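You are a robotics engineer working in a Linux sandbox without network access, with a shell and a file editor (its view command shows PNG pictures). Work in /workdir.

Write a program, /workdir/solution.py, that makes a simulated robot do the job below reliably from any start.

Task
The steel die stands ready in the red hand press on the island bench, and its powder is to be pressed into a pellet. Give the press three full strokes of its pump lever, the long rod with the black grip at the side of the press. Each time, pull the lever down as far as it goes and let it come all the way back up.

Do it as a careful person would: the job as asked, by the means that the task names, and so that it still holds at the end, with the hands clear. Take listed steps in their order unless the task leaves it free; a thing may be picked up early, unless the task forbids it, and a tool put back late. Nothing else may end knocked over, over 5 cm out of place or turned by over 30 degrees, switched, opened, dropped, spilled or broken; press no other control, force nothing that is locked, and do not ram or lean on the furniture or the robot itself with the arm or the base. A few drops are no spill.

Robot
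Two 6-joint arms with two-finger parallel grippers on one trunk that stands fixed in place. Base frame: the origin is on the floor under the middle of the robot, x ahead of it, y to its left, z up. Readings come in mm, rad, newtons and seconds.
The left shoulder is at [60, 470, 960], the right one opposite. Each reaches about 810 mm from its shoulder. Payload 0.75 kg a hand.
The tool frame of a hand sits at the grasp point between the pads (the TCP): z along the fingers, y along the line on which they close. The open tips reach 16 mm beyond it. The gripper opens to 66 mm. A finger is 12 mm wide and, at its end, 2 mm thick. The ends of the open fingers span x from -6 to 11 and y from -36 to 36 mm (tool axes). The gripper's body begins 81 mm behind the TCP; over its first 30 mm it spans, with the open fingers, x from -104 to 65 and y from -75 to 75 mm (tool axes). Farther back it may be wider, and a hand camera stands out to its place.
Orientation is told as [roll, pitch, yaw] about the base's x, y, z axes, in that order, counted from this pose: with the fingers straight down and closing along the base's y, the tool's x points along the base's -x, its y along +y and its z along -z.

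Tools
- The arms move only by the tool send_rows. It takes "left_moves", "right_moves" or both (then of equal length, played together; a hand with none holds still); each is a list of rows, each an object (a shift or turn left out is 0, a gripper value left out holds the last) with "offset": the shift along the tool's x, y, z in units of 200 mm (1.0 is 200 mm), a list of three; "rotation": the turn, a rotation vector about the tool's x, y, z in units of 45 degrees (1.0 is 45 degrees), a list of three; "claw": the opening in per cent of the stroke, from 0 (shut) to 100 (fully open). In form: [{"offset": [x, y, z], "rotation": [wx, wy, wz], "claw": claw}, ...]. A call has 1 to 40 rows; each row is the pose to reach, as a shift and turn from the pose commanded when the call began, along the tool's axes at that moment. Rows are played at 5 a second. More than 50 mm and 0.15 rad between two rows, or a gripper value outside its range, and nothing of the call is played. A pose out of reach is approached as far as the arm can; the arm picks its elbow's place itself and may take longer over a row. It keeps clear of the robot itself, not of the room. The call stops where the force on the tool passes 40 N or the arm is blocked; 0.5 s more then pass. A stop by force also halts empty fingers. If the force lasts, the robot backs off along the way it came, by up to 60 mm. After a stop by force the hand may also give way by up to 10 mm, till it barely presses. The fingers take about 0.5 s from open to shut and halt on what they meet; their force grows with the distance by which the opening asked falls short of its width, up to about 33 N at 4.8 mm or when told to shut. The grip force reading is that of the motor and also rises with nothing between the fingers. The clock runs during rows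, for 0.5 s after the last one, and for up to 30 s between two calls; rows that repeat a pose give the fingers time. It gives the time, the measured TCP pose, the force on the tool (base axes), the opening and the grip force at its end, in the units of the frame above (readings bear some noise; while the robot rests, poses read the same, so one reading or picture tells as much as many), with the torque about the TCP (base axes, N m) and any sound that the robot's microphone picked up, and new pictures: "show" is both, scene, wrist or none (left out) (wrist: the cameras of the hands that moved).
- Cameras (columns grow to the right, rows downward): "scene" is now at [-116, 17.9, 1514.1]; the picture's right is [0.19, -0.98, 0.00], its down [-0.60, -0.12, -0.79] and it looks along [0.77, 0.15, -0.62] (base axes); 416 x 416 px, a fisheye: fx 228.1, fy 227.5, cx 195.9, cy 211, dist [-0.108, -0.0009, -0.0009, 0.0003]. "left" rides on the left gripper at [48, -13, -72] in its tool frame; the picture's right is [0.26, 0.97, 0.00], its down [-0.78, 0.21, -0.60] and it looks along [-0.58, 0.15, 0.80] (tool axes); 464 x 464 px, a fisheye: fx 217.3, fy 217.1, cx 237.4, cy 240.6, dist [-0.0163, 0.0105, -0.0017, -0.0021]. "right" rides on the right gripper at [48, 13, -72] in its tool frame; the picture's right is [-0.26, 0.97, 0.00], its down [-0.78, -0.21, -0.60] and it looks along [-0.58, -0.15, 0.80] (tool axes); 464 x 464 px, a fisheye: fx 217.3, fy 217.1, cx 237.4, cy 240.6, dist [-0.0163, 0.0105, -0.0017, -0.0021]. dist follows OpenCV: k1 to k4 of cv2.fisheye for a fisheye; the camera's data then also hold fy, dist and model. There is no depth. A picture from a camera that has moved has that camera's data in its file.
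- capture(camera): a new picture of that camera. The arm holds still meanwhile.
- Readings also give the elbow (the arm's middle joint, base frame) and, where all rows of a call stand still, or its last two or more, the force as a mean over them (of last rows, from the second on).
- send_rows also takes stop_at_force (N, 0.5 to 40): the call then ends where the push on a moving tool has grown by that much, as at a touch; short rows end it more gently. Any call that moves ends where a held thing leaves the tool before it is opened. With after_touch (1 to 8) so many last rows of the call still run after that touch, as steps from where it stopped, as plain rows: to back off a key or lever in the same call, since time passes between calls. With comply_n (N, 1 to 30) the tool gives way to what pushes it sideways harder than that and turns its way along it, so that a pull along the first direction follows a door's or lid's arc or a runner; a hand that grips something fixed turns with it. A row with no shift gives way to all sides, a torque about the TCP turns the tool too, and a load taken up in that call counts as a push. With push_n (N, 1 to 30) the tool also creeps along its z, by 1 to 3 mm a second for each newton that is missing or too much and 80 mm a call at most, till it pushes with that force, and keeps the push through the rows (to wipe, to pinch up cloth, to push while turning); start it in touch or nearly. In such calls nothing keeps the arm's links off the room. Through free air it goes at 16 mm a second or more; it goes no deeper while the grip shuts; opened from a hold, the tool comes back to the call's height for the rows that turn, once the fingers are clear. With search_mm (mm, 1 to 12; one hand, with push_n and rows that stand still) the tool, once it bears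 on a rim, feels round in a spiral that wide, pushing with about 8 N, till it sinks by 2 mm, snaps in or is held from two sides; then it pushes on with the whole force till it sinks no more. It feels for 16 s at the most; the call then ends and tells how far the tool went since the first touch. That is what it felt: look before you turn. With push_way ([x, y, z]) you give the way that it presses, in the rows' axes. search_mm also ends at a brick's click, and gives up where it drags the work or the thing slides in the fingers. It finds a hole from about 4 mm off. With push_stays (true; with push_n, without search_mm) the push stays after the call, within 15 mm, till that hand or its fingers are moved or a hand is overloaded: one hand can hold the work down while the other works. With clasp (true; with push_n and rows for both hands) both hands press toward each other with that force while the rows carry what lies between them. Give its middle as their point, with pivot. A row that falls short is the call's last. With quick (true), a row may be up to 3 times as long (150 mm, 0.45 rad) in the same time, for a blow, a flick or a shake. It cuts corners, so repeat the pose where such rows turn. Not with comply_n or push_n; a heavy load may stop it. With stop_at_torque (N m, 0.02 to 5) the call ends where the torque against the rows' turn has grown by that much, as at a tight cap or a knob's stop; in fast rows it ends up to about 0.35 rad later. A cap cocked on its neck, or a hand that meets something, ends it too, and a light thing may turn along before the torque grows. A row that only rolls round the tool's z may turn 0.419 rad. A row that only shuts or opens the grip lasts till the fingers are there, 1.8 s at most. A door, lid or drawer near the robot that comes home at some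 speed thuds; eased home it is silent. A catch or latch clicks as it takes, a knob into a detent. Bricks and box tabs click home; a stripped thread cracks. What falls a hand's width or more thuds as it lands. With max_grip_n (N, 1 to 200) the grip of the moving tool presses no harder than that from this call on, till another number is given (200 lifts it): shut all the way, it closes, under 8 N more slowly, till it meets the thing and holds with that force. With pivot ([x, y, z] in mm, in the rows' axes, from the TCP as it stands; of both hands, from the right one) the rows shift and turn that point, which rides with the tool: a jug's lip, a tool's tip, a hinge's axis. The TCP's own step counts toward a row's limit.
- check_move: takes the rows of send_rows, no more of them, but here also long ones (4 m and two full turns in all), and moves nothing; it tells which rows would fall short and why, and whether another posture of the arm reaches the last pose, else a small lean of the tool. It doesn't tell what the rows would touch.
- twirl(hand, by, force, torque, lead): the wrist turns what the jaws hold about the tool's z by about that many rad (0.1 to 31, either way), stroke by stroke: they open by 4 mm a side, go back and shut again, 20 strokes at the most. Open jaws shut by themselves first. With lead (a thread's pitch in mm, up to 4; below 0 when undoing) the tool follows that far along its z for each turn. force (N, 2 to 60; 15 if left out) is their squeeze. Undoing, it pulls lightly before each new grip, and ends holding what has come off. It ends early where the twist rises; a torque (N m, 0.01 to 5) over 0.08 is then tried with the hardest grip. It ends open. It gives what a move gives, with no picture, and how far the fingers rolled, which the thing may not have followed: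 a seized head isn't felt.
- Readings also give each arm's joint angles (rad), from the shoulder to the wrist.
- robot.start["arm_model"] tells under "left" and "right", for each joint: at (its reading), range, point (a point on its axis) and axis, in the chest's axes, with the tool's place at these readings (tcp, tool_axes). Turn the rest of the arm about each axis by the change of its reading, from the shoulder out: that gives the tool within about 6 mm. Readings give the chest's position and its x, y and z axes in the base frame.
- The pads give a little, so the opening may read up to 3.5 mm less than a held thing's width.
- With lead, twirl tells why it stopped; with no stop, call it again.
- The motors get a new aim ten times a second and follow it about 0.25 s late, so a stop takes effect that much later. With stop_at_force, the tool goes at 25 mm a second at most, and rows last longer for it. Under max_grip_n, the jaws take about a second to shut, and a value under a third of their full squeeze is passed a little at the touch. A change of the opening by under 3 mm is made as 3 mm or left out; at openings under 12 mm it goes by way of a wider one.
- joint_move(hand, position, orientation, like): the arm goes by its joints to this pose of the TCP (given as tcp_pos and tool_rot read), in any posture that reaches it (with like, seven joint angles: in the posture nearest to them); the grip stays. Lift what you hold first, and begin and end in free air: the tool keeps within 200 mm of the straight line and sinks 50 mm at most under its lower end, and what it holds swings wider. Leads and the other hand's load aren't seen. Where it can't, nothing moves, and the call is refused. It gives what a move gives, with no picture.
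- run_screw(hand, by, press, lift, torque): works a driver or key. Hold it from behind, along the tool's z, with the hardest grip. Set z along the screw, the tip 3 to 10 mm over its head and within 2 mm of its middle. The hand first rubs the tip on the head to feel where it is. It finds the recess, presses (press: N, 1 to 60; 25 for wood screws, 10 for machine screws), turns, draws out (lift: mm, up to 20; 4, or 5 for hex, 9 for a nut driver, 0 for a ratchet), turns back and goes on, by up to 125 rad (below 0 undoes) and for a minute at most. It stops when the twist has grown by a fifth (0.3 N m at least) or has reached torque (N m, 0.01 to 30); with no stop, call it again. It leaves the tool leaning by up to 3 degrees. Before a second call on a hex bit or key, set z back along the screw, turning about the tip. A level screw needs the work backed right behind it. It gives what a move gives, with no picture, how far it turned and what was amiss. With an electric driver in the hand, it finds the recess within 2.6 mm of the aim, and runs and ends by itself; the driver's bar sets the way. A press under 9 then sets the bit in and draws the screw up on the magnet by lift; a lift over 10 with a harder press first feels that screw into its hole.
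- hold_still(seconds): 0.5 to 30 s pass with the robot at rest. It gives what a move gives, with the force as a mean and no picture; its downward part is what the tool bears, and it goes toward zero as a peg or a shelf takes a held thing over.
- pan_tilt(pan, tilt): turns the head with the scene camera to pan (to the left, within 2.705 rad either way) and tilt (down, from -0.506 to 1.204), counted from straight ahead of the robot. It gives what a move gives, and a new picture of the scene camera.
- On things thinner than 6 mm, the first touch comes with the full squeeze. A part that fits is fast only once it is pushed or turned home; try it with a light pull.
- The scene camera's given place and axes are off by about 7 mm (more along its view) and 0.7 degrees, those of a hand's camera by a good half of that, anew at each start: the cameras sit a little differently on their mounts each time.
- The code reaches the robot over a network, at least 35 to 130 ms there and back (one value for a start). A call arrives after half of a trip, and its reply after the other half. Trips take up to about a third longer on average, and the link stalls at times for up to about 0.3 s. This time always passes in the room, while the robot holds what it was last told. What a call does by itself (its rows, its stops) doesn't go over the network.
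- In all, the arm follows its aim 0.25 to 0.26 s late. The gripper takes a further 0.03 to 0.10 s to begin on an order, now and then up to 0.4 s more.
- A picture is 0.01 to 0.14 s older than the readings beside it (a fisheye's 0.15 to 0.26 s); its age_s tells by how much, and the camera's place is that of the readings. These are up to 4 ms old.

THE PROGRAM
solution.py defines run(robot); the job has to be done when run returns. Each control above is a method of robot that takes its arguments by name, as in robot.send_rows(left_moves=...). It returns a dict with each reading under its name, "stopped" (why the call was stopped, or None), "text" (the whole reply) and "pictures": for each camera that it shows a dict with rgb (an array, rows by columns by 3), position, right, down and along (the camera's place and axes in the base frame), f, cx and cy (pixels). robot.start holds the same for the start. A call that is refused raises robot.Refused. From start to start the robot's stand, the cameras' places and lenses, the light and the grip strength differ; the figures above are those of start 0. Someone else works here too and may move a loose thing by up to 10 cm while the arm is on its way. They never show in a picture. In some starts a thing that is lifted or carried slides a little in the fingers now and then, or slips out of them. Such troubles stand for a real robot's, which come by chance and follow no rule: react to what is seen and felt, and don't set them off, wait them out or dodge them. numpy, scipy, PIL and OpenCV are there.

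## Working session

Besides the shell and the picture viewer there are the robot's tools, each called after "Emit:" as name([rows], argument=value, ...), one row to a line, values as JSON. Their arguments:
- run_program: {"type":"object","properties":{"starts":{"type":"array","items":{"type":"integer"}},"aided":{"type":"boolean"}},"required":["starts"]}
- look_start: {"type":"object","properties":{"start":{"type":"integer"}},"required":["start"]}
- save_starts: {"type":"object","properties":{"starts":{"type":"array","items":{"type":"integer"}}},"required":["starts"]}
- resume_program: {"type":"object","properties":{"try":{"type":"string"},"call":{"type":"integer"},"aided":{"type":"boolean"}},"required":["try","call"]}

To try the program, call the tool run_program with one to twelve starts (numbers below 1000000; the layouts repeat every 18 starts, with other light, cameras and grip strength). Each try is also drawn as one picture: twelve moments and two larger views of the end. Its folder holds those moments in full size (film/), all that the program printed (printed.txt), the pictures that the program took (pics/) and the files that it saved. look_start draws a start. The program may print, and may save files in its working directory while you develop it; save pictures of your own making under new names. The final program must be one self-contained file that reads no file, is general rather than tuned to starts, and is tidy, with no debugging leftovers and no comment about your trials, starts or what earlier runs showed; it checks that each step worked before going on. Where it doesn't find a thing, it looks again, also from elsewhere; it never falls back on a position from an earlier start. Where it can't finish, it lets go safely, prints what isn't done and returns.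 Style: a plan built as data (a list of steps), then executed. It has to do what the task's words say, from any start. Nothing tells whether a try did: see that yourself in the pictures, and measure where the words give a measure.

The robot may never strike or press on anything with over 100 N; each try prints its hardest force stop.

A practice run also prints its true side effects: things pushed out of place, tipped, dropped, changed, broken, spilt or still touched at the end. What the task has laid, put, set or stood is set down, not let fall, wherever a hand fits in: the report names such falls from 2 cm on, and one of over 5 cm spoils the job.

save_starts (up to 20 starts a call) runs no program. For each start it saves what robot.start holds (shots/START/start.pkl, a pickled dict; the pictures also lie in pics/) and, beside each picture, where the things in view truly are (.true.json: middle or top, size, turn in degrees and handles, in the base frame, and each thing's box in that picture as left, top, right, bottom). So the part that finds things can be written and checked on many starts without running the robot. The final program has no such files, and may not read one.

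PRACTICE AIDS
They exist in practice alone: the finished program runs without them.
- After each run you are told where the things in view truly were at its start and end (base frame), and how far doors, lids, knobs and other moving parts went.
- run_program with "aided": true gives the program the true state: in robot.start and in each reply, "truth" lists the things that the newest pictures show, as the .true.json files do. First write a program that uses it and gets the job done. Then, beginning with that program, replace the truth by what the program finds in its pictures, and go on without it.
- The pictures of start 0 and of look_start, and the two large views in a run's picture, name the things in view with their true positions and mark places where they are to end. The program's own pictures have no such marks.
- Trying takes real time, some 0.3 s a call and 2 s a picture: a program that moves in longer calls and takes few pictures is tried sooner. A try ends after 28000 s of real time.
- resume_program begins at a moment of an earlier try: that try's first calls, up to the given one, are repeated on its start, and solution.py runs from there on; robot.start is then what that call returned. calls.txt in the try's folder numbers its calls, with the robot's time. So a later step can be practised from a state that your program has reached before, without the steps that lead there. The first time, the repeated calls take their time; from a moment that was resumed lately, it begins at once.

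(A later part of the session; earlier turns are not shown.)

View /workdir/dev/sheet.png

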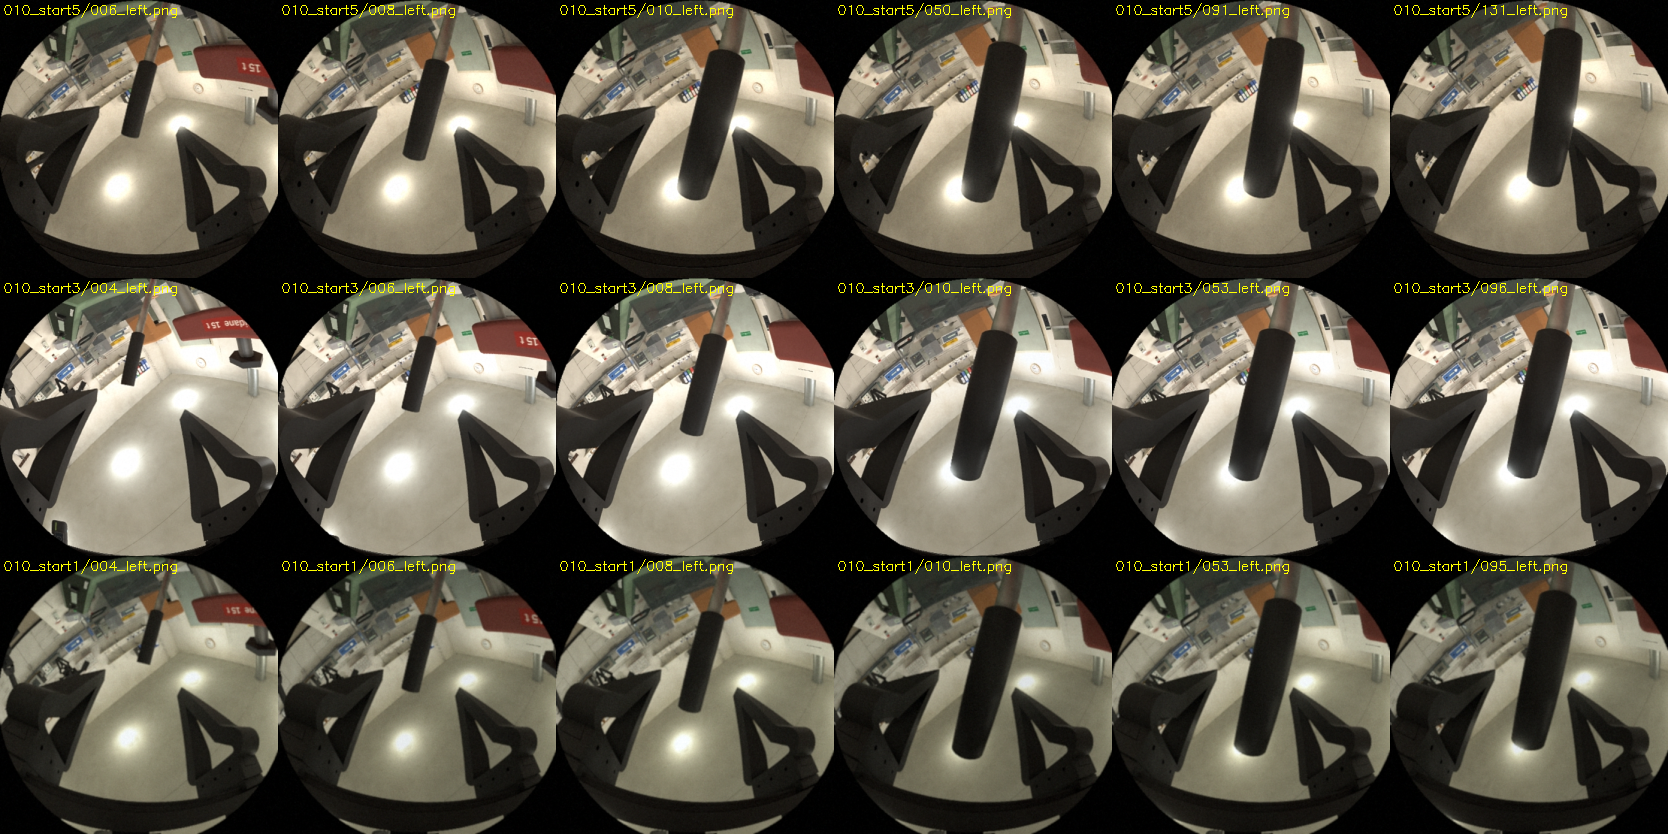

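Emit:
run_program(starts=[101,102,103,104,105,106,107,108,109,110,111,112], aided=true)

```text
start 101: the program ran to its end; ended at 137 s after 119 calls; force stops 0; side effects: none; picture: runs/011_start101/film.png
truly, at the start (base frame, mm): pellet press pump handle middle [619.0, 20.0, 1182.0], turned to -0.0 degrees (shut 0.0, open 30.0); polished weld mount middle [460.0, 440.0, 909.0], turned -90.0 degrees; powder vial middle [460.0, -580.0, 930.0], turned -90.0 degrees; ball mill time dial middle [550.0, -450.0, 984.0], turned to -0.0 degrees (shut 0.0, open 100.0); micro spatula middle [460.0, -424.0, 901.0], turned -84.0 degrees; ball mill start button middle [558.0, -512.0, 986.0], slid to -0.0 (shut 0.0, open 3.0); hardness tester start button middle [560.0, 535.0, 978.0], slid to -0.0 (shut 0.0, open 3.0); hardness tester power switch middle [557.0, 708.0, 979.0], turned to -7.0 degrees (shut -7.0, open 7.0); indenter middle [670.0, 620.0, 1198.0], slid to 0.0 (shut 0.0, open 62.0); mill hood middle [712.0, -340.0, 1103.0], turned to -0.0 degrees (shut 0.0, open 80.0); milling jar middle [460.0, -120.0, 929.0], turned -90.0 degrees
truly, at the end (base frame, mm): pellet press pump handle middle [619.0, 20.0, 1182.0], turned to -0.0 degrees (shut 0.0, open 30.0); polished weld mount middle [460.0, 440.0, 909.0], turned -90.0 degrees; powder vial middle [460.0, -580.0, 930.0], turned -90.0 degrees; ball mill time dial middle [550.0, -450.0, 984.0], turned to -0.0 degrees (shut 0.0, open 100.0); micro spatula middle [460.0, -424.0, 901.0], turned -84.0 degrees; ball mill start button middle [558.0, -512.0, 986.0], slid to -0.0 (shut 0.0, open 3.0); ball mill power switch middle [556.0, -240.0, 987.0], turned to -7.0 degrees (shut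 -7.0, open 7.0); mill hood middle [712.0, -340.0, 1103.0], turned to -0.0 degrees (shut 0.0, open 80.0); milling jar middle [460.0, -120.0, 929.0], turned -90.0 degrees
truly, parts that move: pellet press pump handle turns from 0 (shut) to 30 (open) degrees: -0 at the start, -0 to 30 on the way, -0 at the end; ball mill time dial turns from 0 (shut) to 100 (open) degrees: -0 at the start, -0 to -0 on the way, -0 at the end; ball mill start button slides from 0 (shut) to 3 (open) mm: -0 at the start, -0 to -0 on the way, -0 at the end; hardness tester start button slides from 0 (shut) to 3 (open) mm: -0 at the start, -0 to -0 on the way, -0 at the end; hardness tester power switch turns from -7 (shut) to 7 (open) degrees: -7 at the start, -7 to -7 on the way, -7 at the end; indenter slides from 0 (shut) to 62 (open) mm: 0 at the start, 0 to 0 on the way, 0 at the end; mill hood turns from 0 (shut) to 80 (open) degrees: -0 at the start, -0 to -0 on the way, -0 at the end; pellet press ram slides from 0 (shut) to 12 (open) mm: -0 at the start, -0 to 6.1 on the way, 6.1 at the end
The lever has had 3 full strokes and is up again.
SUM dn 29.1/30.0 lvl 15 end 24 maxF 24 stops 0 | up 1.0/1.1 lvl 2 end -11 maxF 21 stops 0 | seen 0.2/-0.0
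SUM dn 29.2/30.0 lvl 13 end 26 maxF 28 stops 0 | up 0.9/1.0 lvl 1 end -10 maxF 25 stops 0 | seen 0.1/-0.0
SUM dn 29.3/30.0 lvl 12 end 22 maxF 23 stops 0 | up 1.1/1.1 lvl -0 end -11 maxF 21 stops 0 | seen 0.1/-0.0
SUM air max 19 shares [86, 29, 100, 100, 100, 100, 100, 100, 99]

start 102: the program ran to its end; ended at 129 s after 116 calls; force stops 0; side effects: none; picture: runs/011_start102/film.png
truly, at the start (base frame, mm): pellet press pump handle middle [569.0, 20.0, 1182.0], turned to -0.0 degrees (shut 0.0, open 30.0); ball mill time dial middle [500.0, -450.0, 984.0], turned to -0.0 degrees (shut 0.0, open 100.0); ball mill start button middle [508.0, -512.0, 986.0], slid to -0.0 (shut 0.0, open 3.0); polished weld mount middle [410.0, 440.0, 909.0], turned -90.0 degrees; powder vial middle [410.0, -580.0, 930.0], turned -90.0 degrees; hardness tester start button middle [510.0, 535.0, 978.0], slid to -0.0 (shut 0.0, open 3.0); micro spatula middle [410.0, -424.0, 901.0], turned -84.0 degrees; indenter middle [620.0, 620.0, 1198.0], slid to 0.0 (shut 0.0, open 62.0); ball mill power switch middle [506.0, -240.0, 987.0], turned to -7.0 degrees (shut -7.0, open 7.0); mill hood middle [662.0, -340.0, 1103.0], turned to -0.0 degrees (shut 0.0, open 80.0); hardness tester load dial middle [690.0, 535.0, 1290.0], turned to 0.0 degrees (shut 0.0, open 120.0); milling jar middle [410.0, -120.0, 929.0], turned -90.0 degrees
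truly, at the end (base frame, mm): pellet press pump handle middle [569.0, 20.0, 1182.0], turned to -0.0 degrees (shut 0.0, open 30.0); ball mill time dial middle [500.0, -450.0, 984.0], turned to -0.0 degrees (shut 0.0, open 100.0); ball mill start button middle [508.0, -512.0, 986.0], slid to -0.0 (shut 0.0, open 3.0); powder vial middle [410.0, -580.0, 930.0], turned -90.0 degrees; micro spatula middle [410.0, -424.0, 901.0], turned -84.0 degrees; ball mill power switch middle [506.0, -240.0, 987.0], turned to -7.0 degrees (shut -7.0, open 7.0); mill hood middle [662.0, -340.0, 1103.0], turned to -0.0 degrees (shut 0.0, open 80.0); hardness tester load dial middle [690.0, 535.0, 1290.0], turned to 0.0 degrees (shut 0.0, open 120.0); milling jar middle [410.0, -120.0, 929.0], turned -90.0 degrees
truly, parts that move: pellet press pump handle turns from 0 (shut) to 30 (open) degrees: -0 at the start, -0 to 30 on the way, -0 at the end; ball mill time dial turns from 0 (shut) to 100 (open) degrees: -0 at the start, -0 to -0 on the way, -0 at the end; ball mill start button slides from 0 (shut) to 3 (open) mm: -0 at the start, -0 to -0 on the way, -0 at the end; hardness tester start button slides from 0 (shut) to 3 (open) mm: -0 at the start, -0 to -0 on the way, -0 at the end; indenter slides from 0 (shut) to 62 (open) mm: 0 at the start, 0 to 0 on the way, 0 at the end; ball mill power switch turns from -7 (shut) to 7 (open) degrees: -7 at the start, -7 to -7 on the way, -7 at the end; mill hood turns from 0 (shut) to 80 (open) degrees: -0 at the start, -0 to -0 on the way, -0 at the end; hardness tester load dial turns from 0 (shut) to 120 (open) degrees: 0 at the start, 0 to 0 on the way, 0 at the end
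The lever has had 3 full strokes and is up again.
SUM dn 29.1/30.0 lvl 20 end 32 maxF 32 stops 0 | up 1.1/1.1 lvl 7 end -4 maxF 27 stops 0 | seen 0.2/-0.0
SUM dn 28.8/30.0 lvl 19 end 33 maxF 35 stops 0 | up 1.1/1.5 lvl 7 end -4 maxF 26 stops 0 | seen 0.2/-0.0
SUM dn 28.6/30.0 lvl 17 end 34 maxF 36 stops 0 | up 1.3/1.9 lvl 5 end -4 maxF 30 stops 0 | seen 0.2/-0.0
SUM air max 16 shares [83, 25, 99, 99, 99, 93, 98, 100, 99]

start 103: the program ran to its end; ended at 131 s after 122 calls; force stops 0; side effects: none; picture: runs/011_start103/film.png
truly, at the start (base frame, mm): pellet press pump handle middle [619.0, 20.0, 1182.0], turned to -0.0 degrees (shut 0.0, open 30.0); polished weld mount middle [460.0, 440.0, 909.0], turned -90.0 degrees; powder vial middle [460.0, -580.0, 930.0], turned -90.0 degrees; ball mill time dial middle [550.0, -450.0, 984.0], turned to 0.0 degrees (shut 0.0, open 100.0); micro spatula middle [460.0, -424.0, 901.0], turned -84.0 degrees; ball mill start button middle [558.0, -512.0, 986.0], slid to -0.0 (shut 0.0, open 3.0); hardness tester start button middle [560.0, 535.0, 978.0], slid to -0.0 (shut 0.0, open 3.0); ball mill power switch middle [556.0, -240.0, 987.0], turned to -7.0 degrees (shut -7.0, open 7.0); hardness tester power switch middle [557.0, 708.0, 979.0], turned to -7.0 degrees (shut -7.0, open 7.0); indenter middle [670.0, 620.0, 1198.0], slid to 0.0 (shut 0.0, open 62.0); mill hood middle [712.0, -340.0, 1103.0], turned to -0.0 degrees (shut 0.0, open 80.0); milling jar middle [460.0, -120.0, 929.0], turned -90.0 degrees
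truly, at the end (base frame, mm): pellet press pump handle middle [619.0, 20.0, 1182.0], turned to -0.0 degrees (shut 0.0, open 30.0); polished weld mount middle [460.0, 440.0, 909.0], turned -90.0 degrees; powder vial middle [460.0, -580.0, 930.0], turned -90.0 degrees; ball mill time dial middle [550.0, -450.0, 984.0], turned to 0.0 degrees (shut 0.0, open 100.0); micro spatula middle [460.0, -424.0, 901.0], turned -84.0 degrees; ball mill start button middle [558.0, -512.0, 986.0], slid to -0.0 (shut 0.0, open 3.0); ball mill power switch middle [556.0, -240.0, 987.0], turned to -7.0 degrees (shut -7.0, open 7.0); mill hood middle [712.0, -340.0, 1103.0], turned to -0.0 degrees (shut 0.0, open 80.0); milling jar middle [460.0, -120.0, 929.0], turned -90.0 degrees
truly, parts that move: pellet press pump handle turns from 0 (shut) to 30 (open) degrees: -0 at the start, -0 to 30 on the way, -0 at the end; ball mill time dial turns from 0 (shut) to 100 (open) degrees: 0 at the start, 0 to 0 on the way, 0 at the end; ball mill start button slides from 0 (shut) to 3 (open) mm: -0 at the start, -0 to -0 on the way, -0 at the end; hardness tester start button slides from 0 (shut) to 3 (open) mm: -0 at the start, -0 to -0 on the way, -0 at the end; ball mill power switch turns from -7 (shut) to 7 (open) degrees: -7 at the start, -7 to -7 on the way, -7 at the end; hardness tester power switch turns from -7 (shut) to 7 (open) degrees: -7 at the start, -7 to -7 on the way, -7 at the end; indenter slides from 0 (shut) to 62 (open) mm: 0 at the start, 0 to 0 on the way, 0 at the end; mill hood turns from 0 (shut) to 80 (open) degrees: -0 at the start, -0 to -0 on the way, -0 at the end
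The lever has had 3 full strokes and is up again.
SUM dn 29.7/30.0 lvl 19 end 35 maxF 36 stops 0 | up 1.0/1.2 lvl 4 end -5 maxF 30 stops 0 | seen 0.5/-0.0
SUM dn 29.9/30.0 lvl 20 end 34 maxF 34 stops 0 | up 1.0/0.9 lvl 6 end -7 maxF 29 stops 0 | seen 0.4/-0.0
SUM dn 29.8/30.0 lvl 20 end 34 maxF 37 stops 0 | up 0.9/1.0 lvl 6 end -8 maxF 28 stops 0 | seen 0.4/-0.0
SUM air max 22 shares [84, 27, 98, 100, 100, 100, 91, 100, 92, 100, 94]

start 104: the program ran to its end; ended at 123 s after 114 calls; force stops 0; side effects: none; picture: runs/011_start104/film.png
truly, at the start (base frame, mm): pellet press pump handle middle [569.0, 20.0, 1182.0], turned to -0.0 degrees (shut 0.0, open 30.0); ball mill time dial middle [500.0, -450.0, 984.0], turned to -0.0 degrees (shut 0.0, open 100.0); ball mill start button middle [508.0, -512.0, 986.0], slid to -0.0 (shut 0.0, open 3.0); polished weld mount middle [410.0, 440.0, 909.0], turned -90.0 degrees; powder vial middle [410.0, -580.0, 930.0], turned -90.0 degrees; hardness tester start button middle [510.0, 535.0, 978.0], slid to -0.0 (shut 0.0, open 3.0); micro spatula middle [410.0, -424.0, 901.0], turned -84.0 degrees; ball mill power switch middle [506.0, -240.0, 987.0], turned to -7.0 degrees (shut -7.0, open 7.0); indenter middle [620.0, 620.0, 1198.0], slid to 0.0 (shut 0.0, open 62.0); mill hood middle [662.0, -340.0, 1103.0], turned to -0.0 degrees (shut 0.0, open 80.0); hardness tester load dial middle [690.0, 535.0, 1290.0], turned to -0.0 degrees (shut 0.0, open 120.0); milling jar middle [410.0, -120.0, 929.0], turned -90.0 degrees
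truly, at the end (base frame, mm): pellet press pump handle middle [569.0, 20.0, 1182.0], turned to -0.0 degrees (shut 0.0, open 30.0); ball mill time dial middle [500.0, -450.0, 984.0], turned to -0.0 degrees (shut 0.0, open 100.0); polished weld mount middle [410.0, 440.0, 909.0], turned -90.0 degrees; ball mill start button middle [508.0, -512.0, 986.0], slid to -0.0 (shut 0.0, open 3.0); powder vial middle [410.0, -580.0, 930.0], turned -90.0 degrees; hardness tester start button middle [510.0, 535.0, 978.0], slid to -0.0 (shut 0.0, open 3.0); micro spatula middle [410.0, -424.0, 901.0], turned -84.0 degrees; ball mill power switch middle [506.0, -240.0, 987.0], turned to -7.0 degrees (shut -7.0, open 7.0); indenter middle [620.0, 620.0, 1198.0], slid to 0.0 (shut 0.0, open 62.0); mill hood middle [662.0, -340.0, 1103.0], turned to -0.0 degrees (shut 0.0, open 80.0); hardness tester load dial middle [690.0, 535.0, 1290.0], turned to -0.0 degrees (shut 0.0, open 120.0); milling jar middle [410.0, -120.0, 929.0], turned -90.0 degrees
truly, parts that move: pellet press pump handle turns from 0 (shut) to 30 (open) degrees: -0 at the start, -0 to 30 on the way, -0 at the end; ball mill time dial turns from 0 (shut) to 100 (open) degrees: -0 at the start, -0 to -0 on the way, -0 at the end; ball mill start button slides from 0 (shut) to 3 (open) mm: -0 at the start, -0 to -0 on the way, -0 at the end; hardness tester start button slides from 0 (shut) to 3 (open) mm: -0 at the start, -0 to -0 on the way, -0 at the end; ball mill power switch turns from -7 (shut) to 7 (open) degrees: -7 at the start, -7 to -7 on the way, -7 at the end; indenter slides from 0 (shut) to 62 (open) mm: 0 at the start, 0 to 0 on the way, 0 at the end; mill hood turns from 0 (shut) to 80 (open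) degrees: -0 at the start, -0 to -0 on the way, -0 at the end; hardness tester load dial turns from 0 (shut) to 120 (open) degrees: -0 at the start, -0 to -0 on the way, -0 at the end
The lever has had 3 full strokes and is up again.
SUM dn 28.9/30.0 lvl 19 end 34 maxF 36 stops 0 | up 1.2/1.4 lvl 3 end -5 maxF 34 stops 0 | seen 0.0/-0.0
SUM dn 28.1/30.0 lvl 18 end 31 maxF 33 stops 0 | up 1.1/2.0 lvl 3 end -4 maxF 28 stops 0 | seen 0.0/-0.0
SUM dn 28.3/30.0 lvl 17 end 29 maxF 29 stops 0 | up 0.9/1.7 lvl 2 end -7 maxF 21 stops 0 | seen -0.0/-0.0
SUM air max 19 shares [81, 37, 99, 99, 100, 90, 100, 100, 99]

start 105: the program ran to its end; ended at 145 s after 127 calls; force stops 0; side effects: none; picture: runs/011_start105/film.png
truly, at the start (base frame, mm): pellet press pump handle middle [619.0, 20.0, 1182.0], turned to -0.0 degrees (shut 0.0, open 30.0); polished weld mount middle [460.0, 440.0, 909.0], turned -90.0 degrees; powder vial middle [460.0, -580.0, 930.0], turned -90.0 degrees; ball mill time dial middle [550.0, -450.0, 984.0], turned to -0.0 degrees (shut 0.0, open 100.0); micro spatula middle [460.0, -424.0, 901.0], turned -84.0 degrees; ball mill start button middle [558.0, -512.0, 986.0], slid to -0.0 (shut 0.0, open 3.0); hardness tester start button middle [560.0, 535.0, 978.0], slid to -0.0 (shut 0.0, open 3.0); ball mill power switch middle [556.0, -240.0, 987.0], turned to -7.0 degrees (shut -7.0, open 7.0); indenter middle [670.0, 620.0, 1198.0], slid to 0.0 (shut 0.0, open 62.0); mill hood middle [712.0, -340.0, 1103.0], turned to -0.0 degrees (shut 0.0, open 80.0); milling jar middle [460.0, -120.0, 929.0], turned -90.0 degrees
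truly, at the end (base frame, mm): pellet press pump handle middle [619.0, 20.0, 1182.0], turned to -0.0 degrees (shut 0.0, open 30.0); powder vial middle [460.0, -580.0, 930.0], turned -90.0 degrees; ball mill time dial middle [550.0, -450.0, 984.0], turned to -0.0 degrees (shut 0.0, open 100.0); micro spatula middle [460.0, -424.0, 901.0], turned -84.0 degrees; ball mill start button middle [558.0, -512.0, 986.0], slid to -0.0 (shut 0.0, open 3.0); ball mill power switch middle [556.0, -240.0, 987.0], turned to -7.0 degrees (shut -7.0, open 7.0); mill hood middle [712.0, -340.0, 1103.0], turned to -0.0 degrees (shut 0.0, open 80.0); milling jar middle [460.0, -120.0, 929.0], turned -90.0 degrees
truly, parts that move: pellet press pump handle turns from 0 (shut) to 30 (open) degrees: -0 at the start, -0 to 30 on the way, -0 at the end; ball mill time dial turns from 0 (shut) to 100 (open) degrees: -0 at the start, -0 to -0 on the way, -0 at the end; ball mill start button slides from 0 (shut) to 3 (open) mm: -0 at the start, -0 to -0 on the way, -0 at the end; hardness tester start button slides from 0 (shut) to 3 (open) mm: -0 at the start, -0 to -0 on the way, -0 at the end; ball mill power switch turns from -7 (shut) to 7 (open) degrees: -7 at the start, -7 to -7 on the way, -7 at the end; indenter slides from 0 (shut) to 62 (open) mm: 0 at the start, 0 to 0 on the way, 0 at the end; mill hood turns from 0 (shut) to 80 (open) degrees: -0 at the start, -0 to -0 on the way, -0 at the end; pellet press ram slides from 0 (shut) to 12 (open) mm: -0 at the start, -0 to 6.1 on the way, 6.1 at the end
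The lever has had 3 full strokes and is up again.
SUM dn 29.6/30.0 lvl 19 end 34 maxF 35 stops 0 | up 1.1/1.1 lvl 6 end -5 maxF 27 stops 0 | seen 0.3/-0.0
SUM dn 29.9/30.0 lvl 18 end 34 maxF 35 stops 0 | up 0.7/0.6 lvl 6 end -7 maxF 26 stops 0 | seen 0.2/-0.0
SUM dn 30.2/30.0 lvl 17 end 31 maxF 31 stops 0 | up 0.9/0.5 lvl 5 end -4 maxF 21 stops 0 | seen 0.2/-0.0
SUM air max 18 shares [86, 27, 99, 99, 100, 93, 93, 91, 92]

start 106: the program ran to its end; ended at 132 s after 117 calls; force stops 0; side effects: none; picture: runs/011_start106/film.png
truly, at the start (base frame, mm): pellet press pump handle middle [569.0, 20.0, 1182.0], turned to -0.0 degrees (shut 0.0, open 30.0); ball mill time dial middle [500.0, -450.0, 984.0], turned to -0.0 degrees (shut 0.0, open 100.0); ball mill start button middle [508.0, -512.0, 986.0], slid to -0.0 (shut 0.0, open 3.0); polished weld mount middle [410.0, 440.0, 909.0], turned -90.0 degrees; powder vial middle [410.0, -580.0, 930.0], turned -90.0 degrees; micro spatula middle [410.0, -424.0, 901.0], turned -84.0 degrees; hardness tester start button middle [510.0, 535.0, 978.0], slid to -0.0 (shut 0.0, open 3.0); ball mill power switch middle [506.0, -240.0, 987.0], turned to -7.0 degrees (shut -7.0, open 7.0); indenter middle [620.0, 620.0, 1198.0], slid to 0.0 (shut 0.0, open 62.0); mill hood middle [662.0, -340.0, 1103.0], turned to -0.0 degrees (shut 0.0, open 80.0); hardness tester load dial middle [690.0, 535.0, 1290.0], turned to -0.0 degrees (shut 0.0, open 120.0); milling jar middle [410.0, -120.0, 929.0], turned -90.0 degrees
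truly, at the end (base frame, mm): pellet press pump handle middle [569.0, 20.0, 1182.0], turned to -0.0 degrees (shut 0.0, open 30.0); ball mill time dial middle [500.0, -450.0, 984.0], turned to -0.0 degrees (shut 0.0, open 100.0); polished weld mount middle [410.0, 440.0, 909.0], turned -90.0 degrees; ball mill start button middle [508.0, -512.0, 986.0], slid to -0.0 (shut 0.0, open 3.0); powder vial middle [410.0, -580.0, 930.0], turned -90.0 degrees; micro spatula middle [410.0, -424.0, 901.0], turned -84.0 degrees; ball mill power switch middle [506.0, -240.0, 987.0], turned to -7.0 degrees (shut -7.0, open 7.0); mill hood middle [662.0, -340.0, 1103.0], turned to -0.0 degrees (shut 0.0, open 80.0); hardness tester load dial middle [690.0, 535.0, 1290.0], turned to -0.0 degrees (shut 0.0, open 120.0); milling jar middle [410.0, -120.0, 929.0], turned -90.0 degrees
truly, parts that move: pellet press pump handle turns from 0 (shut) to 30 (open) degrees: -0 at the start, -0 to 30 on the way, -0 at the end; ball mill time dial turns from 0 (shut) to 100 (open) degrees: -0 at the start, -0 to -0 on the way, -0 at the end; ball mill start button slides from 0 (shut) to 3 (open) mm: -0 at the start, -0 to -0 on the way, -0 at the end; hardness tester start button slides from 0 (shut) to 3 (open) mm: -0 at the start, -0 to -0 on the way, -0 at the end; ball mill power switch turns from -7 (shut) to 7 (open) degrees: -7 at the start, -7 to -7 on the way, -7 at the end; indenter slides from 0 (shut) to 62 (open) mm: 0 at the start, 0 to 0 on the way, 0 at the end; mill hood turns from 0 (shut) to 80 (open) degrees: -0 at the start, -0 to -0 on the way, -0 at the end; hardness tester load dial turns from 0 (shut) to 120 (open) degrees: -0 at the start, -0 to -0 on the way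, -0 at the end
The lever has had 3 full strokes and is up again.
SUM dn 29.1/30.0 lvl 18 end 33 maxF 34 stops 0 | up 1.1/1.3 lvl 3 end -5 maxF 27 stops 0 | seen 0.2/-0.0
SUM dn 29.0/30.0 lvl 16 end 31 maxF 33 stops 0 | up 1.2/1.5 lvl 3 end -5 maxF 24 stops 0 | seen 0.2/-0.0
SUM dn 29.0/30.0 lvl 16 end 29 maxF 30 stops 0 | up 0.9/1.3 lvl 4 end -5 maxF 24 stops 0 | seen 0.2/-0.0
SUM air max 18 shares [80, 24, 100, 99, 100, 100, 99, 99, 100]

start 107: the program ran to its end; ended at 126 s after 118 calls; force stops 0; side effects: none; picture: runs/011_start107/film.png
truly, at the start (base frame, mm): pellet press pump handle middle [619.0, 20.0, 1182.0], turned to -0.0 degrees (shut 0.0, open 30.0); polished weld mount middle [460.0, 440.0, 909.0], turned -90.0 degrees; powder vial middle [460.0, -580.0, 930.0], turned -90.0 degrees; ball mill time dial middle [550.0, -450.0, 984.0], turned to -0.0 degrees (shut 0.0, open 100.0); micro spatula middle [460.0, -424.0, 901.0], turned -84.0 degrees; ball mill start button middle [558.0, -512.0, 986.0], slid to -0.0 (shut 0.0, open 3.0); hardness tester start button middle [560.0, 535.0, 978.0], slid to -0.0 (shut 0.0, open 3.0); indenter middle [670.0, 620.0, 1198.0], slid to 0.0 (shut 0.0, open 62.0); mill hood middle [712.0, -340.0, 1103.0], turned to -0.0 degrees (shut 0.0, open 80.0); milling jar middle [460.0, -120.0, 929.0], turned -90.0 degrees
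truly, at the end (base frame, mm): pellet press pump handle middle [619.0, 20.0, 1182.0], turned to -0.0 degrees (shut 0.0, open 30.0); polished weld mount middle [460.0, 440.0, 909.0], turned -90.0 degrees; powder vial middle [460.0, -580.0, 930.0], turned -90.0 degrees; ball mill time dial middle [550.0, -450.0, 984.0], turned to -0.0 degrees (shut 0.0, open 100.0); micro spatula middle [460.0, -424.0, 901.0], turned -84.0 degrees; ball mill start button middle [558.0, -512.0, 986.0], slid to -0.0 (shut 0.0, open 3.0); ball mill power switch middle [556.0, -240.0, 987.0], turned to -7.0 degrees (shut -7.0, open 7.0); mill hood middle [712.0, -340.0, 1103.0], turned to -0.0 degrees (shut 0.0, open 80.0); milling jar middle [460.0, -120.0, 929.0], turned -90.0 degrees
truly, parts that move: pellet press pump handle turns from 0 (shut) to 30 (open) degrees: -0 at the start, -0 to 30 on the way, -0 at the end; ball mill time dial turns from 0 (shut) to 100 (open) degrees: -0 at the start, -0 to -0 on the way, -0 at the end; ball mill start button slides from 0 (shut) to 3 (open) mm: -0 at the start, -0 to -0 on the way, -0 at the end; hardness tester start button slides from 0 (shut) to 3 (open) mm: -0 at the start, -0 to -0 on the way, -0 at the end; indenter slides from 0 (shut) to 62 (open) mm: 0 at the start, 0 to 0 on the way, 0 at the end; mill hood turns from 0 (shut) to 80 (open) degrees: -0 at the start, -0 to -0 on the way, -0 at the end; pellet press release valve turns from 0 (shut) to 90 (open) degrees: -0 at the start, -0 to -0 on the way, -0 at the end; pellet press ram slides from 0 (shut) to 12 (open) mm: -0 at the start, -0 to 6.1 on the way, 6.1 at the end
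The lever has had 3 full strokes and is up again.
SUM dn 28.8/30.0 lvl 16 end 27 maxF 28 stops 0 | up 1.2/1.4 lvl 1 end -10 maxF 27 stops 0 | seen 0.3/-0.0
SUM dn 28.2/30.0 lvl 14 end 27 maxF 30 stops 0 | up 1.0/1.8 lvl 1 end -9 maxF 27 stops 0 | seen 0.2/-0.0
SUM dn 28.5/30.0 lvl 13 end 26 maxF 28 stops 0 | up 0.8/1.4 lvl -1 end -13 maxF 26 stops 0 | seen 0.2/-0.0
SUM air max 21 shares [85, 28, 100, 100, 100, 100, 100, 100, 100]

start 108: the program ran to its end; ended at 124 s after 113 calls; force stops 0; side effects: none; picture: runs/011_start108/film.png
truly, at the start (base frame, mm): pellet press pump handle middle [519.0, 70.0, 1182.0], turned to -0.0 degrees (shut 0.0, open 30.0); ball mill start button middle [458.0, -462.0, 986.0], slid to -0.0 (shut 0.0, open 3.0); ball mill time dial middle [450.0, -400.0, 984.0], turned to -0.0 degrees (shut 0.0, open 100.0); powder vial middle [360.0, -530.0, 930.0], turned -90.0 degrees; polished weld mount middle [360.0, 490.0, 909.0], turned -90.0 degrees; hardness tester start button middle [460.0, 585.0, 978.0], slid to -0.0 (shut 0.0, open 3.0); micro spatula middle [360.0, -374.0, 901.0], turned -84.0 degrees; indenter middle [570.0, 670.0, 1198.0], slid to 0.0 (shut 0.0, open 62.0); mill hood middle [612.0, -290.0, 1103.0], turned to -0.0 degrees (shut 0.0, open 80.0); ball mill power switch middle [456.0, -190.0, 987.0], turned to -7.0 degrees (shut -7.0, open 7.0); hardness tester power switch middle [457.0, 758.0, 979.0], turned to -7.0 degrees (shut -7.0, open 7.0); hardness tester load dial middle [640.0, 585.0, 1290.0], turned to -0.0 degrees (shut 0.0, open 120.0); stirring rod middle [340.0, 150.0, 903.0], turned -88.0 degrees; pellet die middle [600.0, 210.0, 1056.0], turned 90.0 degrees;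 pellet press ram middle [600.0, 210.0, 1016.0], slid to -0.0 (shut 0.0, open 12.0); pellet press release valve middle [456.0, 138.0, 945.0], turned to -0.0 degrees (shut 0.0, open 90.0)
truly, at the end (base frame, mm): pellet press pump handle middle [519.0, 70.0, 1182.0], turned to -0.0 degrees (shut 0.0, open 30.0); ball mill start button middle [458.0, -462.0, 986.0], slid to -0.0 (shut 0.0, open 3.0); ball mill time dial middle [450.0, -400.0, 984.0], turned to -0.0 degrees (shut 0.0, open 100.0); powder vial middle [360.0, -530.0, 930.0], turned -90.0 degrees; polished weld mount middle [360.0, 490.0, 909.0], turned -90.0 degrees; micro spatula middle [360.0, -374.0, 901.0], turned -84.0 degrees; mill hood middle [612.0, -290.0, 1103.0], turned to -0.0 degrees (shut 0.0, open 80.0); ball mill power switch middle [456.0, -190.0, 987.0], turned to -7.0 degrees (shut -7.0, open 7.0); hardness tester power switch middle [457.0, 758.0, 979.0], turned to -7.0 degrees (shut -7.0, open 7.0); hardness tester load dial middle [640.0, 585.0, 1290.0], turned to -0.0 degrees (shut 0.0, open 120.0); stirring rod middle [340.0, 150.0, 903.0], turned -88.0 degrees; pellet die middle [600.0, 210.0, 1062.0], turned 90.0 degrees; pellet press ram middle [600.0, 210.0, 1022.0], slid to 6.1 (shut 0.0, open 12.0); pellet press release valve middle [456.0, 138.0, 945.0], turned to -0.0 degrees (shut 0.0, open 90.0); balance pan middle [597.0, -770.0, 993.0], turned -90.0 degrees
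truly, parts that move: pellet press pump handle turns from 0 (shut) to 30 (open) degrees: -0 at the start, -0 to 30 on the way, -0 at the end; ball mill start button slides from 0 (shut) to 3 (open) mm: -0 at the start, -0 to -0 on the way, -0 at the end; ball mill time dial turns from 0 (shut) to 100 (open) degrees: -0 at the start, -0 to -0 on the way, -0 at the end; hardness tester start button slides from 0 (shut) to 3 (open) mm: -0 at the start, -0 to -0 on the way, -0 at the end; indenter slides from 0 (shut) to 62 (open) mm: 0 at the start, 0 to 0 on the way, 0 at the end; mill hood turns from 0 (shut) to 80 (open) degrees: -0 at the start, -0 to -0 on the way, -0 at the end; ball mill power switch turns from -7 (shut) to 7 (open) degrees: -7 at the start, -7 to -7 on the way, -7 at the end; hardness tester power switch turns from -7 (shut) to 7 (open) degrees: -7 at the start, -7 to -7 on the way, -7 at the end
The lever has had 3 full strokes and is up again.
SUM dn 29.0/30.0 lvl 23 end 39 maxF 40 stops 0 | up 1.1/1.2 lvl 5 end -3 maxF 29 stops 0 | seen 0.1/-0.0
SUM dn 28.1/30.0 lvl 22 end 36 maxF 37 stops 0 | up 1.1/1.8 lvl 7 end -3 maxF 20 stops 0 | seen 0.2/-0.0
SUM dn 28.1/30.0 lvl 20 end 33 maxF 33 stops 0 | up 1.2/1.9 lvl 6 end -3 maxF 25 stops 0 | seen 0.2/-0.0
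SUM air max 15 shares [81, 24, 100, 100, 100, 92, 100, 100, 100]

start 109: the program ran to its end; ended at 130 s after 117 calls; force stops 0; side effects: none; picture: runs/011_start109/film.png
truly, at the start (base frame, mm): pellet press pump handle middle [569.0, 20.0, 1182.0], turned to -0.0 degrees (shut 0.0, open 30.0); ball mill time dial middle [500.0, -450.0, 984.0], turned to -0.0 degrees (shut 0.0, open 100.0); polished weld mount middle [410.0, 440.0, 909.0], turned -90.0 degrees; ball mill start button middle [508.0, -512.0, 986.0], slid to -0.0 (shut 0.0, open 3.0); powder vial middle [410.0, -580.0, 930.0], turned -90.0 degrees; hardness tester start button middle [510.0, 535.0, 978.0], slid to -0.0 (shut 0.0, open 3.0); micro spatula middle [410.0, -424.0, 901.0], turned -84.0 degrees; ball mill power switch middle [506.0, -240.0, 987.0], turned to -7.0 degrees (shut -7.0, open 7.0); indenter middle [620.0, 620.0, 1198.0], slid to 0.0 (shut 0.0, open 62.0); hardness tester power switch middle [507.0, 708.0, 979.0], turned to -7.0 degrees (shut -7.0, open 7.0); mill hood middle [662.0, -340.0, 1103.0], turned to -0.0 degrees (shut 0.0, open 80.0); hardness tester load dial middle [690.0, 535.0, 1290.0], turned to 0.0 degrees (shut 0.0, open 120.0); milling jar middle [410.0, -120.0, 929.0], turned -90.0 degrees
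truly, at the end (base frame, mm): pellet press pump handle middle [569.0, 20.0, 1182.0], turned to -0.0 degrees (shut 0.0, open 30.0); polished weld mount middle [410.0, 440.0, 909.0], turned -90.0 degrees; ball mill time dial middle [500.0, -450.0, 984.0], turned to -0.0 degrees (shut 0.0, open 100.0); hardness tester start button middle [510.0, 535.0, 978.0], slid to -0.0 (shut 0.0, open 3.0); ball mill start button middle [508.0, -512.0, 986.0], slid to -0.0 (shut 0.0, open 3.0); powder vial middle [410.0, -580.0, 930.0], turned -90.0 degrees; micro spatula middle [410.0, -424.0, 901.0], turned -84.0 degrees; ball mill power switch middle [506.0, -240.0, 987.0], turned to -7.0 degrees (shut -7.0, open 7.0); hardness tester power switch middle [507.0, 708.0, 979.0], turned to -7.0 degrees (shut -7.0, open 7.0); mill hood middle [662.0, -340.0, 1103.0], turned to -0.0 degrees (shut 0.0, open 80.0); hardness tester load dial middle [690.0, 535.0, 1290.0], turned to 0.0 degrees (shut 0.0, open 120.0); milling jar middle [410.0, -120.0, 929.0], turned -90.0 degrees
truly, parts that move: pellet press pump handle turns from 0 (shut) to 30 (open) degrees: -0 at the start, -0 to 30 on the way, -0 at the end; ball mill time dial turns from 0 (shut) to 100 (open) degrees: -0 at the start, -0 to -0 on the way, -0 at the end; ball mill start button slides from 0 (shut) to 3 (open) mm: -0 at the start, -0 to -0 on the way, -0 at the end; hardness tester start button slides from 0 (shut) to 3 (open) mm: -0 at the start, -0 to -0 on the way, -0 at the end; ball mill power switch turns from -7 (shut) to 7 (open) degrees: -7 at the start, -7 to -7 on the way, -7 at the end; indenter slides from 0 (shut) to 62 (open) mm: 0 at the start, 0 to 0 on the way, 0 at the end; hardness tester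 power switch turns from -7 (shut) to 7 (open) degrees: -7 at the start, -7 to -7 on the way, -7 at the end; mill hood turns from 0 (shut) to 80 (open) degrees: -0 at the start, -0 to -0 on the way, -0 at the end
The lever has had 3 full strokes and is up again.
SUM dn 29.0/30.0 lvl 16 end 32 maxF 33 stops 0 | up 1.2/1.2 lvl 2 end -4 maxF 29 stops 0 | seen 0.3/-0.0
SUM dn 28.7/30.0 lvl 16 end 28 maxF 29 stops 0 | up 1.1/1.5 lvl 3 end -5 maxF 20 stops 0 | seen 0.2/-0.0
SUM dn 29.0/30.0 lvl 15 end 28 maxF 29 stops 0 | up 0.9/0.9 lvl 1 end -7 maxF 25 stops 0 | seen 0.1/-0.0
SUM air max 18 shares [83, 36, 99, 99, 100, 100, 98, 99, 99]

start 110: the program ran to its end; ended at 121 s after 110 calls; force stops 0; side effects: none; picture: runs/011_start110/film.png
truly, at the start (base frame, mm): pellet press pump handle middle [619.0, 20.0, 1182.0], turned to -0.0 degrees (shut 0.0, open 30.0); polished weld mount middle [460.0, 440.0, 909.0], turned -90.0 degrees; powder vial middle [460.0, -580.0, 930.0], turned -90.0 degrees; ball mill time dial middle [550.0, -450.0, 984.0], turned to -0.0 degrees (shut 0.0, open 100.0); micro spatula middle [460.0, -424.0, 901.0], turned -84.0 degrees; ball mill start button middle [558.0, -512.0, 986.0], slid to -0.0 (shut 0.0, open 3.0); hardness tester start button middle [560.0, 535.0, 978.0], slid to -0.0 (shut 0.0, open 3.0); ball mill power switch middle [556.0, -240.0, 987.0], turned to -7.0 degrees (shut -7.0, open 7.0); hardness tester power switch middle [557.0, 708.0, 979.0], turned to -7.0 degrees (shut -7.0, open 7.0); indenter middle [670.0, 620.0, 1198.0], slid to 0.0 (shut 0.0, open 62.0); mill hood middle [712.0, -340.0, 1103.0], turned to -0.0 degrees (shut 0.0, open 80.0)
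truly, at the end (base frame, mm): pellet press pump handle middle [619.0, 20.0, 1182.0], turned to -0.0 degrees (shut 0.0, open 30.0); polished weld mount middle [460.0, 440.0, 909.0], turned -90.0 degrees; powder vial middle [460.0, -580.0, 930.0], turned -90.0 degrees; ball mill time dial middle [550.0, -450.0, 984.0], turned to -0.0 degrees (shut 0.0, open 100.0); micro spatula middle [460.0, -424.0, 901.0], turned -84.0 degrees; ball mill start button middle [558.0, -512.0, 986.0], slid to -0.0 (shut 0.0, open 3.0); ball mill power switch middle [556.0, -240.0, 987.0], turned to -7.0 degrees (shut -7.0, open 7.0); mill hood middle [712.0, -340.0, 1103.0], turned to -0.0 degrees (shut 0.0, open 80.0)
truly, parts that move: pellet press pump handle turns from 0 (shut) to 30 (open) degrees: -0 at the start, -0 to 30 on the way, -0 at the end; ball mill time dial turns from 0 (shut) to 100 (open) degrees: -0 at the start, -0 to -0 on the way, -0 at the end; ball mill start button slides from 0 (shut) to 3 (open) mm: -0 at the start, -0 to -0 on the way, -0 at the end; hardness tester start button slides from 0 (shut) to 3 (open) mm: -0 at the start, -0 to -0 on the way, -0 at the end; ball mill power switch turns from -7 (shut) to 7 (open) degrees: -7 at the start, -7 to -7 on the way, -7 at the end; hardness tester power switch turns from -7 (shut) to 7 (open) degrees: -7 at the start, -7 to -7 on the way, -7 at the end; indenter slides from 0 (shut) to 62 (open) mm: 0 at the start, 0 to 0 on the way, 0 at the end; mill hood turns from 0 (shut) to 80 (open) degrees: -0 at the start, -0 to -0 on the way, -0 at the end
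The lever has had 3 full strokes and is up again.
SUM dn 27.8/30.0 lvl 17 end 27 maxF 29 stops 0 | up 1.0/1.2 lvl 2 end -11 maxF 31 stops 0 | seen 0.0/-0.0
SUM dn 27.8/30.0 lvl 17 end 29 maxF 31 stops 0 | up 1.0/1.4 lvl 1 end -10 maxF 29 stops 0 | seen 0.0/-0.0
SUM dn 27.7/30.0 lvl 16 end 29 maxF 30 stops 0 | up 1.0/1.6 lvl -0 end -10 maxF 28 stops 0 | seen -0.1/-0.0
SUM air max 22 shares [84, 32, 100, 100, 99, 100, 100, 100, 100]

start 111: the program ran to its end; ended at 132 s after 126 calls; force stops 0; side effects: none; picture: runs/011_start111/film.png
truly, at the start (base frame, mm): pellet press pump handle middle [519.0, 70.0, 1182.0], turned to -0.0 degrees (shut 0.0, open 30.0); ball mill start button middle [458.0, -462.0, 986.0], slid to -0.0 (shut 0.0, open 3.0); ball mill time dial middle [450.0, -400.0, 984.0], turned to -0.0 degrees (shut 0.0, open 100.0); powder vial middle [360.0, -530.0, 930.0], turned -90.0 degrees; polished weld mount middle [360.0, 490.0, 909.0], turned -90.0 degrees; hardness tester start button middle [460.0, 585.0, 978.0], slid to -0.0 (shut 0.0, open 3.0); micro spatula middle [360.0, -374.0, 901.0], turned -84.0 degrees; indenter middle [570.0, 670.0, 1198.0], slid to 0.0 (shut 0.0, open 62.0); ball mill power switch middle [456.0, -190.0, 987.0], turned to -7.0 degrees (shut -7.0, open 7.0); mill hood middle [612.0, -290.0, 1103.0], turned to -0.0 degrees (shut 0.0, open 80.0); hardness tester power switch middle [457.0, 758.0, 979.0], turned to -7.0 degrees (shut -7.0, open 7.0); hardness tester load dial middle [640.0, 585.0, 1290.0], turned to -0.0 degrees (shut 0.0, open 120.0); stirring rod middle [340.0, 150.0, 903.0], turned -88.0 degrees; pellet die middle [600.0, 210.0, 1056.0], turned 90.0 degrees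; pellet press ram middle [600.0, 210.0, 1016.0], slid to -0.0 (shut 0.0, open 12.0); pellet press release valve middle [456.0, 138.0, 945.0], turned to -0.0 degrees (shut 0.0, open 90.0)
truly, at the end (base frame, mm): pellet press pump handle middle [519.0, 70.0, 1182.0], turned to -0.0 degrees (shut 0.0, open 30.0); ball mill start button middle [458.0, -462.0, 986.0], slid to -0.0 (shut 0.0, open 3.0); ball mill time dial middle [450.0, -400.0, 984.0], turned to -0.0 degrees (shut 0.0, open 100.0); powder vial middle [360.0, -530.0, 930.0], turned -90.0 degrees; polished weld mount middle [360.0, 490.0, 909.0], turned -90.0 degrees; micro spatula middle [360.0, -374.0, 901.0], turned -84.0 degrees; ball mill power switch middle [456.0, -190.0, 987.0], turned to -7.0 degrees (shut -7.0, open 7.0); mill hood middle [612.0, -290.0, 1103.0], turned to -0.0 degrees (shut 0.0, open 80.0); hardness tester power switch middle [457.0, 758.0, 979.0], turned to -7.0 degrees (shut -7.0, open 7.0); hardness tester load dial middle [640.0, 585.0, 1290.0], turned to -0.0 degrees (shut 0.0, open 120.0); stirring rod middle [340.0, 150.0, 903.0], turned -88.0 degrees; pellet die middle [600.0, 210.0, 1062.0], turned 90.0 degrees; pellet press ram middle [600.0, 210.0, 1022.0], slid to 6.1 (shut 0.0, open 12.0); pellet press release valve middle [456.0, 138.0, 945.0], turned to -0.0 degrees (shut 0.0, open 90.0)
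truly, parts that move: pellet press pump handle turns from 0 (shut) to 30 (open) degrees: -0 at the start, -0 to 30 on the way, -0 at the end; ball mill start button slides from 0 (shut) to 3 (open) mm: -0 at the start, -0 to -0 on the way, -0 at the end; ball mill time dial turns from 0 (shut) to 100 (open) degrees: -0 at the start, -0 to -0 on the way, -0 at the end; hardness tester start button slides from 0 (shut) to 3 (open) mm: -0 at the start, -0 to -0 on the way, -0 at the end; indenter slides from 0 (shut) to 62 (open) mm: 0 at the start, 0 to 0 on the way, 0 at the end; ball mill power switch turns from -7 (shut) to 7 (open) degrees: -7 at the start, -7 to -7 on the way, -7 at the end; mill hood turns from 0 (shut) to 80 (open) degrees: -0 at the start, -0 to -0 on the way, -0 at the end; hardness tester power switch turns from -7 (shut) to 7 (open) degrees: -7 at the start, -7 to -7 on the way, -7 at the end
The lever has had 3 full strokes and is up again.
SUM dn 29.1/30.0 lvl 18 end 32 maxF 33 stops 0 | up 1.0/0.9 lvl 3 end -4 maxF 20 stops 0 | seen 0.2/-0.0
SUM dn 29.4/30.0 lvl 16 end 31 maxF 33 stops 0 | up 1.3/1.0 lvl 2 end -5 maxF 26 stops 0 | seen 0.2/-0.0
SUM dn 29.5/30.0 lvl 15 end 30 maxF 32 stops 0 | up 0.9/0.7 lvl 0 end -4 maxF 17 stops 0 | seen 0.2/-0.0
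SUM air max 16 shares [84, 28, 100, 100, 100, 100, 93, 100, 100]

start 112: the program ran to its end; ended at 132 s after 122 calls; force stops 0; side effects: none; picture: runs/011_start112/film.png
truly, at the start (base frame, mm): pellet press pump handle middle [569.0, 20.0, 1182.0], turned to -0.0 degrees (shut 0.0, open 30.0); ball mill time dial middle [500.0, -450.0, 984.0], turned to -0.0 degrees (shut 0.0, open 100.0); ball mill start button middle [508.0, -512.0, 986.0], slid to -0.0 (shut 0.0, open 3.0); polished weld mount middle [410.0, 440.0, 909.0], turned -90.0 degrees; powder vial middle [410.0, -580.0, 930.0], turned -90.0 degrees; micro spatula middle [410.0, -424.0, 901.0], turned -84.0 degrees; hardness tester start button middle [510.0, 535.0, 978.0], slid to -0.0 (shut 0.0, open 3.0); ball mill power switch middle [506.0, -240.0, 987.0], turned to -7.0 degrees (shut -7.0, open 7.0); indenter middle [620.0, 620.0, 1198.0], slid to 0.0 (shut 0.0, open 62.0); mill hood middle [662.0, -340.0, 1103.0], turned to -0.0 degrees (shut 0.0, open 80.0); hardness tester load dial middle [690.0, 535.0, 1290.0], turned to 0.0 degrees (shut 0.0, open 120.0); milling jar middle [410.0, -120.0, 929.0], turned -90.0 degrees
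truly, at the end (base frame, mm): pellet press pump handle middle [569.0, 20.0, 1182.0], turned to -0.0 degrees (shut 0.0, open 30.0); ball mill time dial middle [500.0, -450.0, 984.0], turned to -0.0 degrees (shut 0.0, open 100.0); ball mill start button middle [508.0, -512.0, 986.0], slid to -0.0 (shut 0.0, open 3.0); powder vial middle [410.0, -580.0, 930.0], turned -90.0 degrees; micro spatula middle [410.0, -424.0, 901.0], turned -84.0 degrees; ball mill power switch middle [506.0, -240.0, 987.0], turned to -7.0 degrees (shut -7.0, open 7.0); mill hood middle [662.0, -340.0, 1103.0], turned to -0.0 degrees (shut 0.0, open 80.0); hardness tester load dial middle [690.0, 535.0, 1290.0], turned to 0.0 degrees (shut 0.0, open 120.0); milling jar middle [410.0, -120.0, 929.0], turned -90.0 degrees
truly, parts that move: pellet press pump handle turns from 0 (shut) to 30 (open) degrees: -0 at the start, -0 to 30 on the way, -0 at the end; ball mill time dial turns from 0 (shut) to 100 (open) degrees: -0 at the start, -0 to -0 on the way, -0 at the end; ball mill start button slides from 0 (shut) to 3 (open) mm: -0 at the start, -0 to -0 on the way, -0 at the end; hardness tester start button slides from 0 (shut) to 3 (open) mm: -0 at the start, -0 to -0 on the way, -0 at the end; ball mill power switch turns from -7 (shut) to 7 (open) degrees: -7 at the start, -7 to -7 on the way, -7 at the end; indenter slides from 0 (shut) to 62 (open) mm: 0 at the start, 0 to 0 on the way, 0 at the end; mill hood turns from 0 (shut) to 80 (open) degrees: -0 at the start, -0 to -0 on the way, -0 at the end; hardness tester load dial turns from 0 (shut) to 120 (open) degrees: 0 at the start, 0 to 0 on the way, 0 at the end
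The lever has had 3 full strokes and is up again.
SUM dn 29.8/30.0 lvl 16 end 33 maxF 34 stops 0 | up 1.1/1.0 lvl 3 end -6 maxF 27 stops 0 | seen 0.4/-0.0
SUM dn 29.6/30.0 lvl 16 end 27 maxF 29 stops 0 | up 1.2/1.2 lvl 2 end -6 maxF 26 stops 0 | seen 0.5/-0.0
SUM dn 29.7/30.0 lvl 15 end 24 maxF 25 stops 0 | up 0.8/0.8 lvl 2 end -7 maxF 20 stops 0 | seen 0.4/-0.0
SUM air max 18 shares [82, 29, 90, 100, 100, 99, 97, 98, 97]
```

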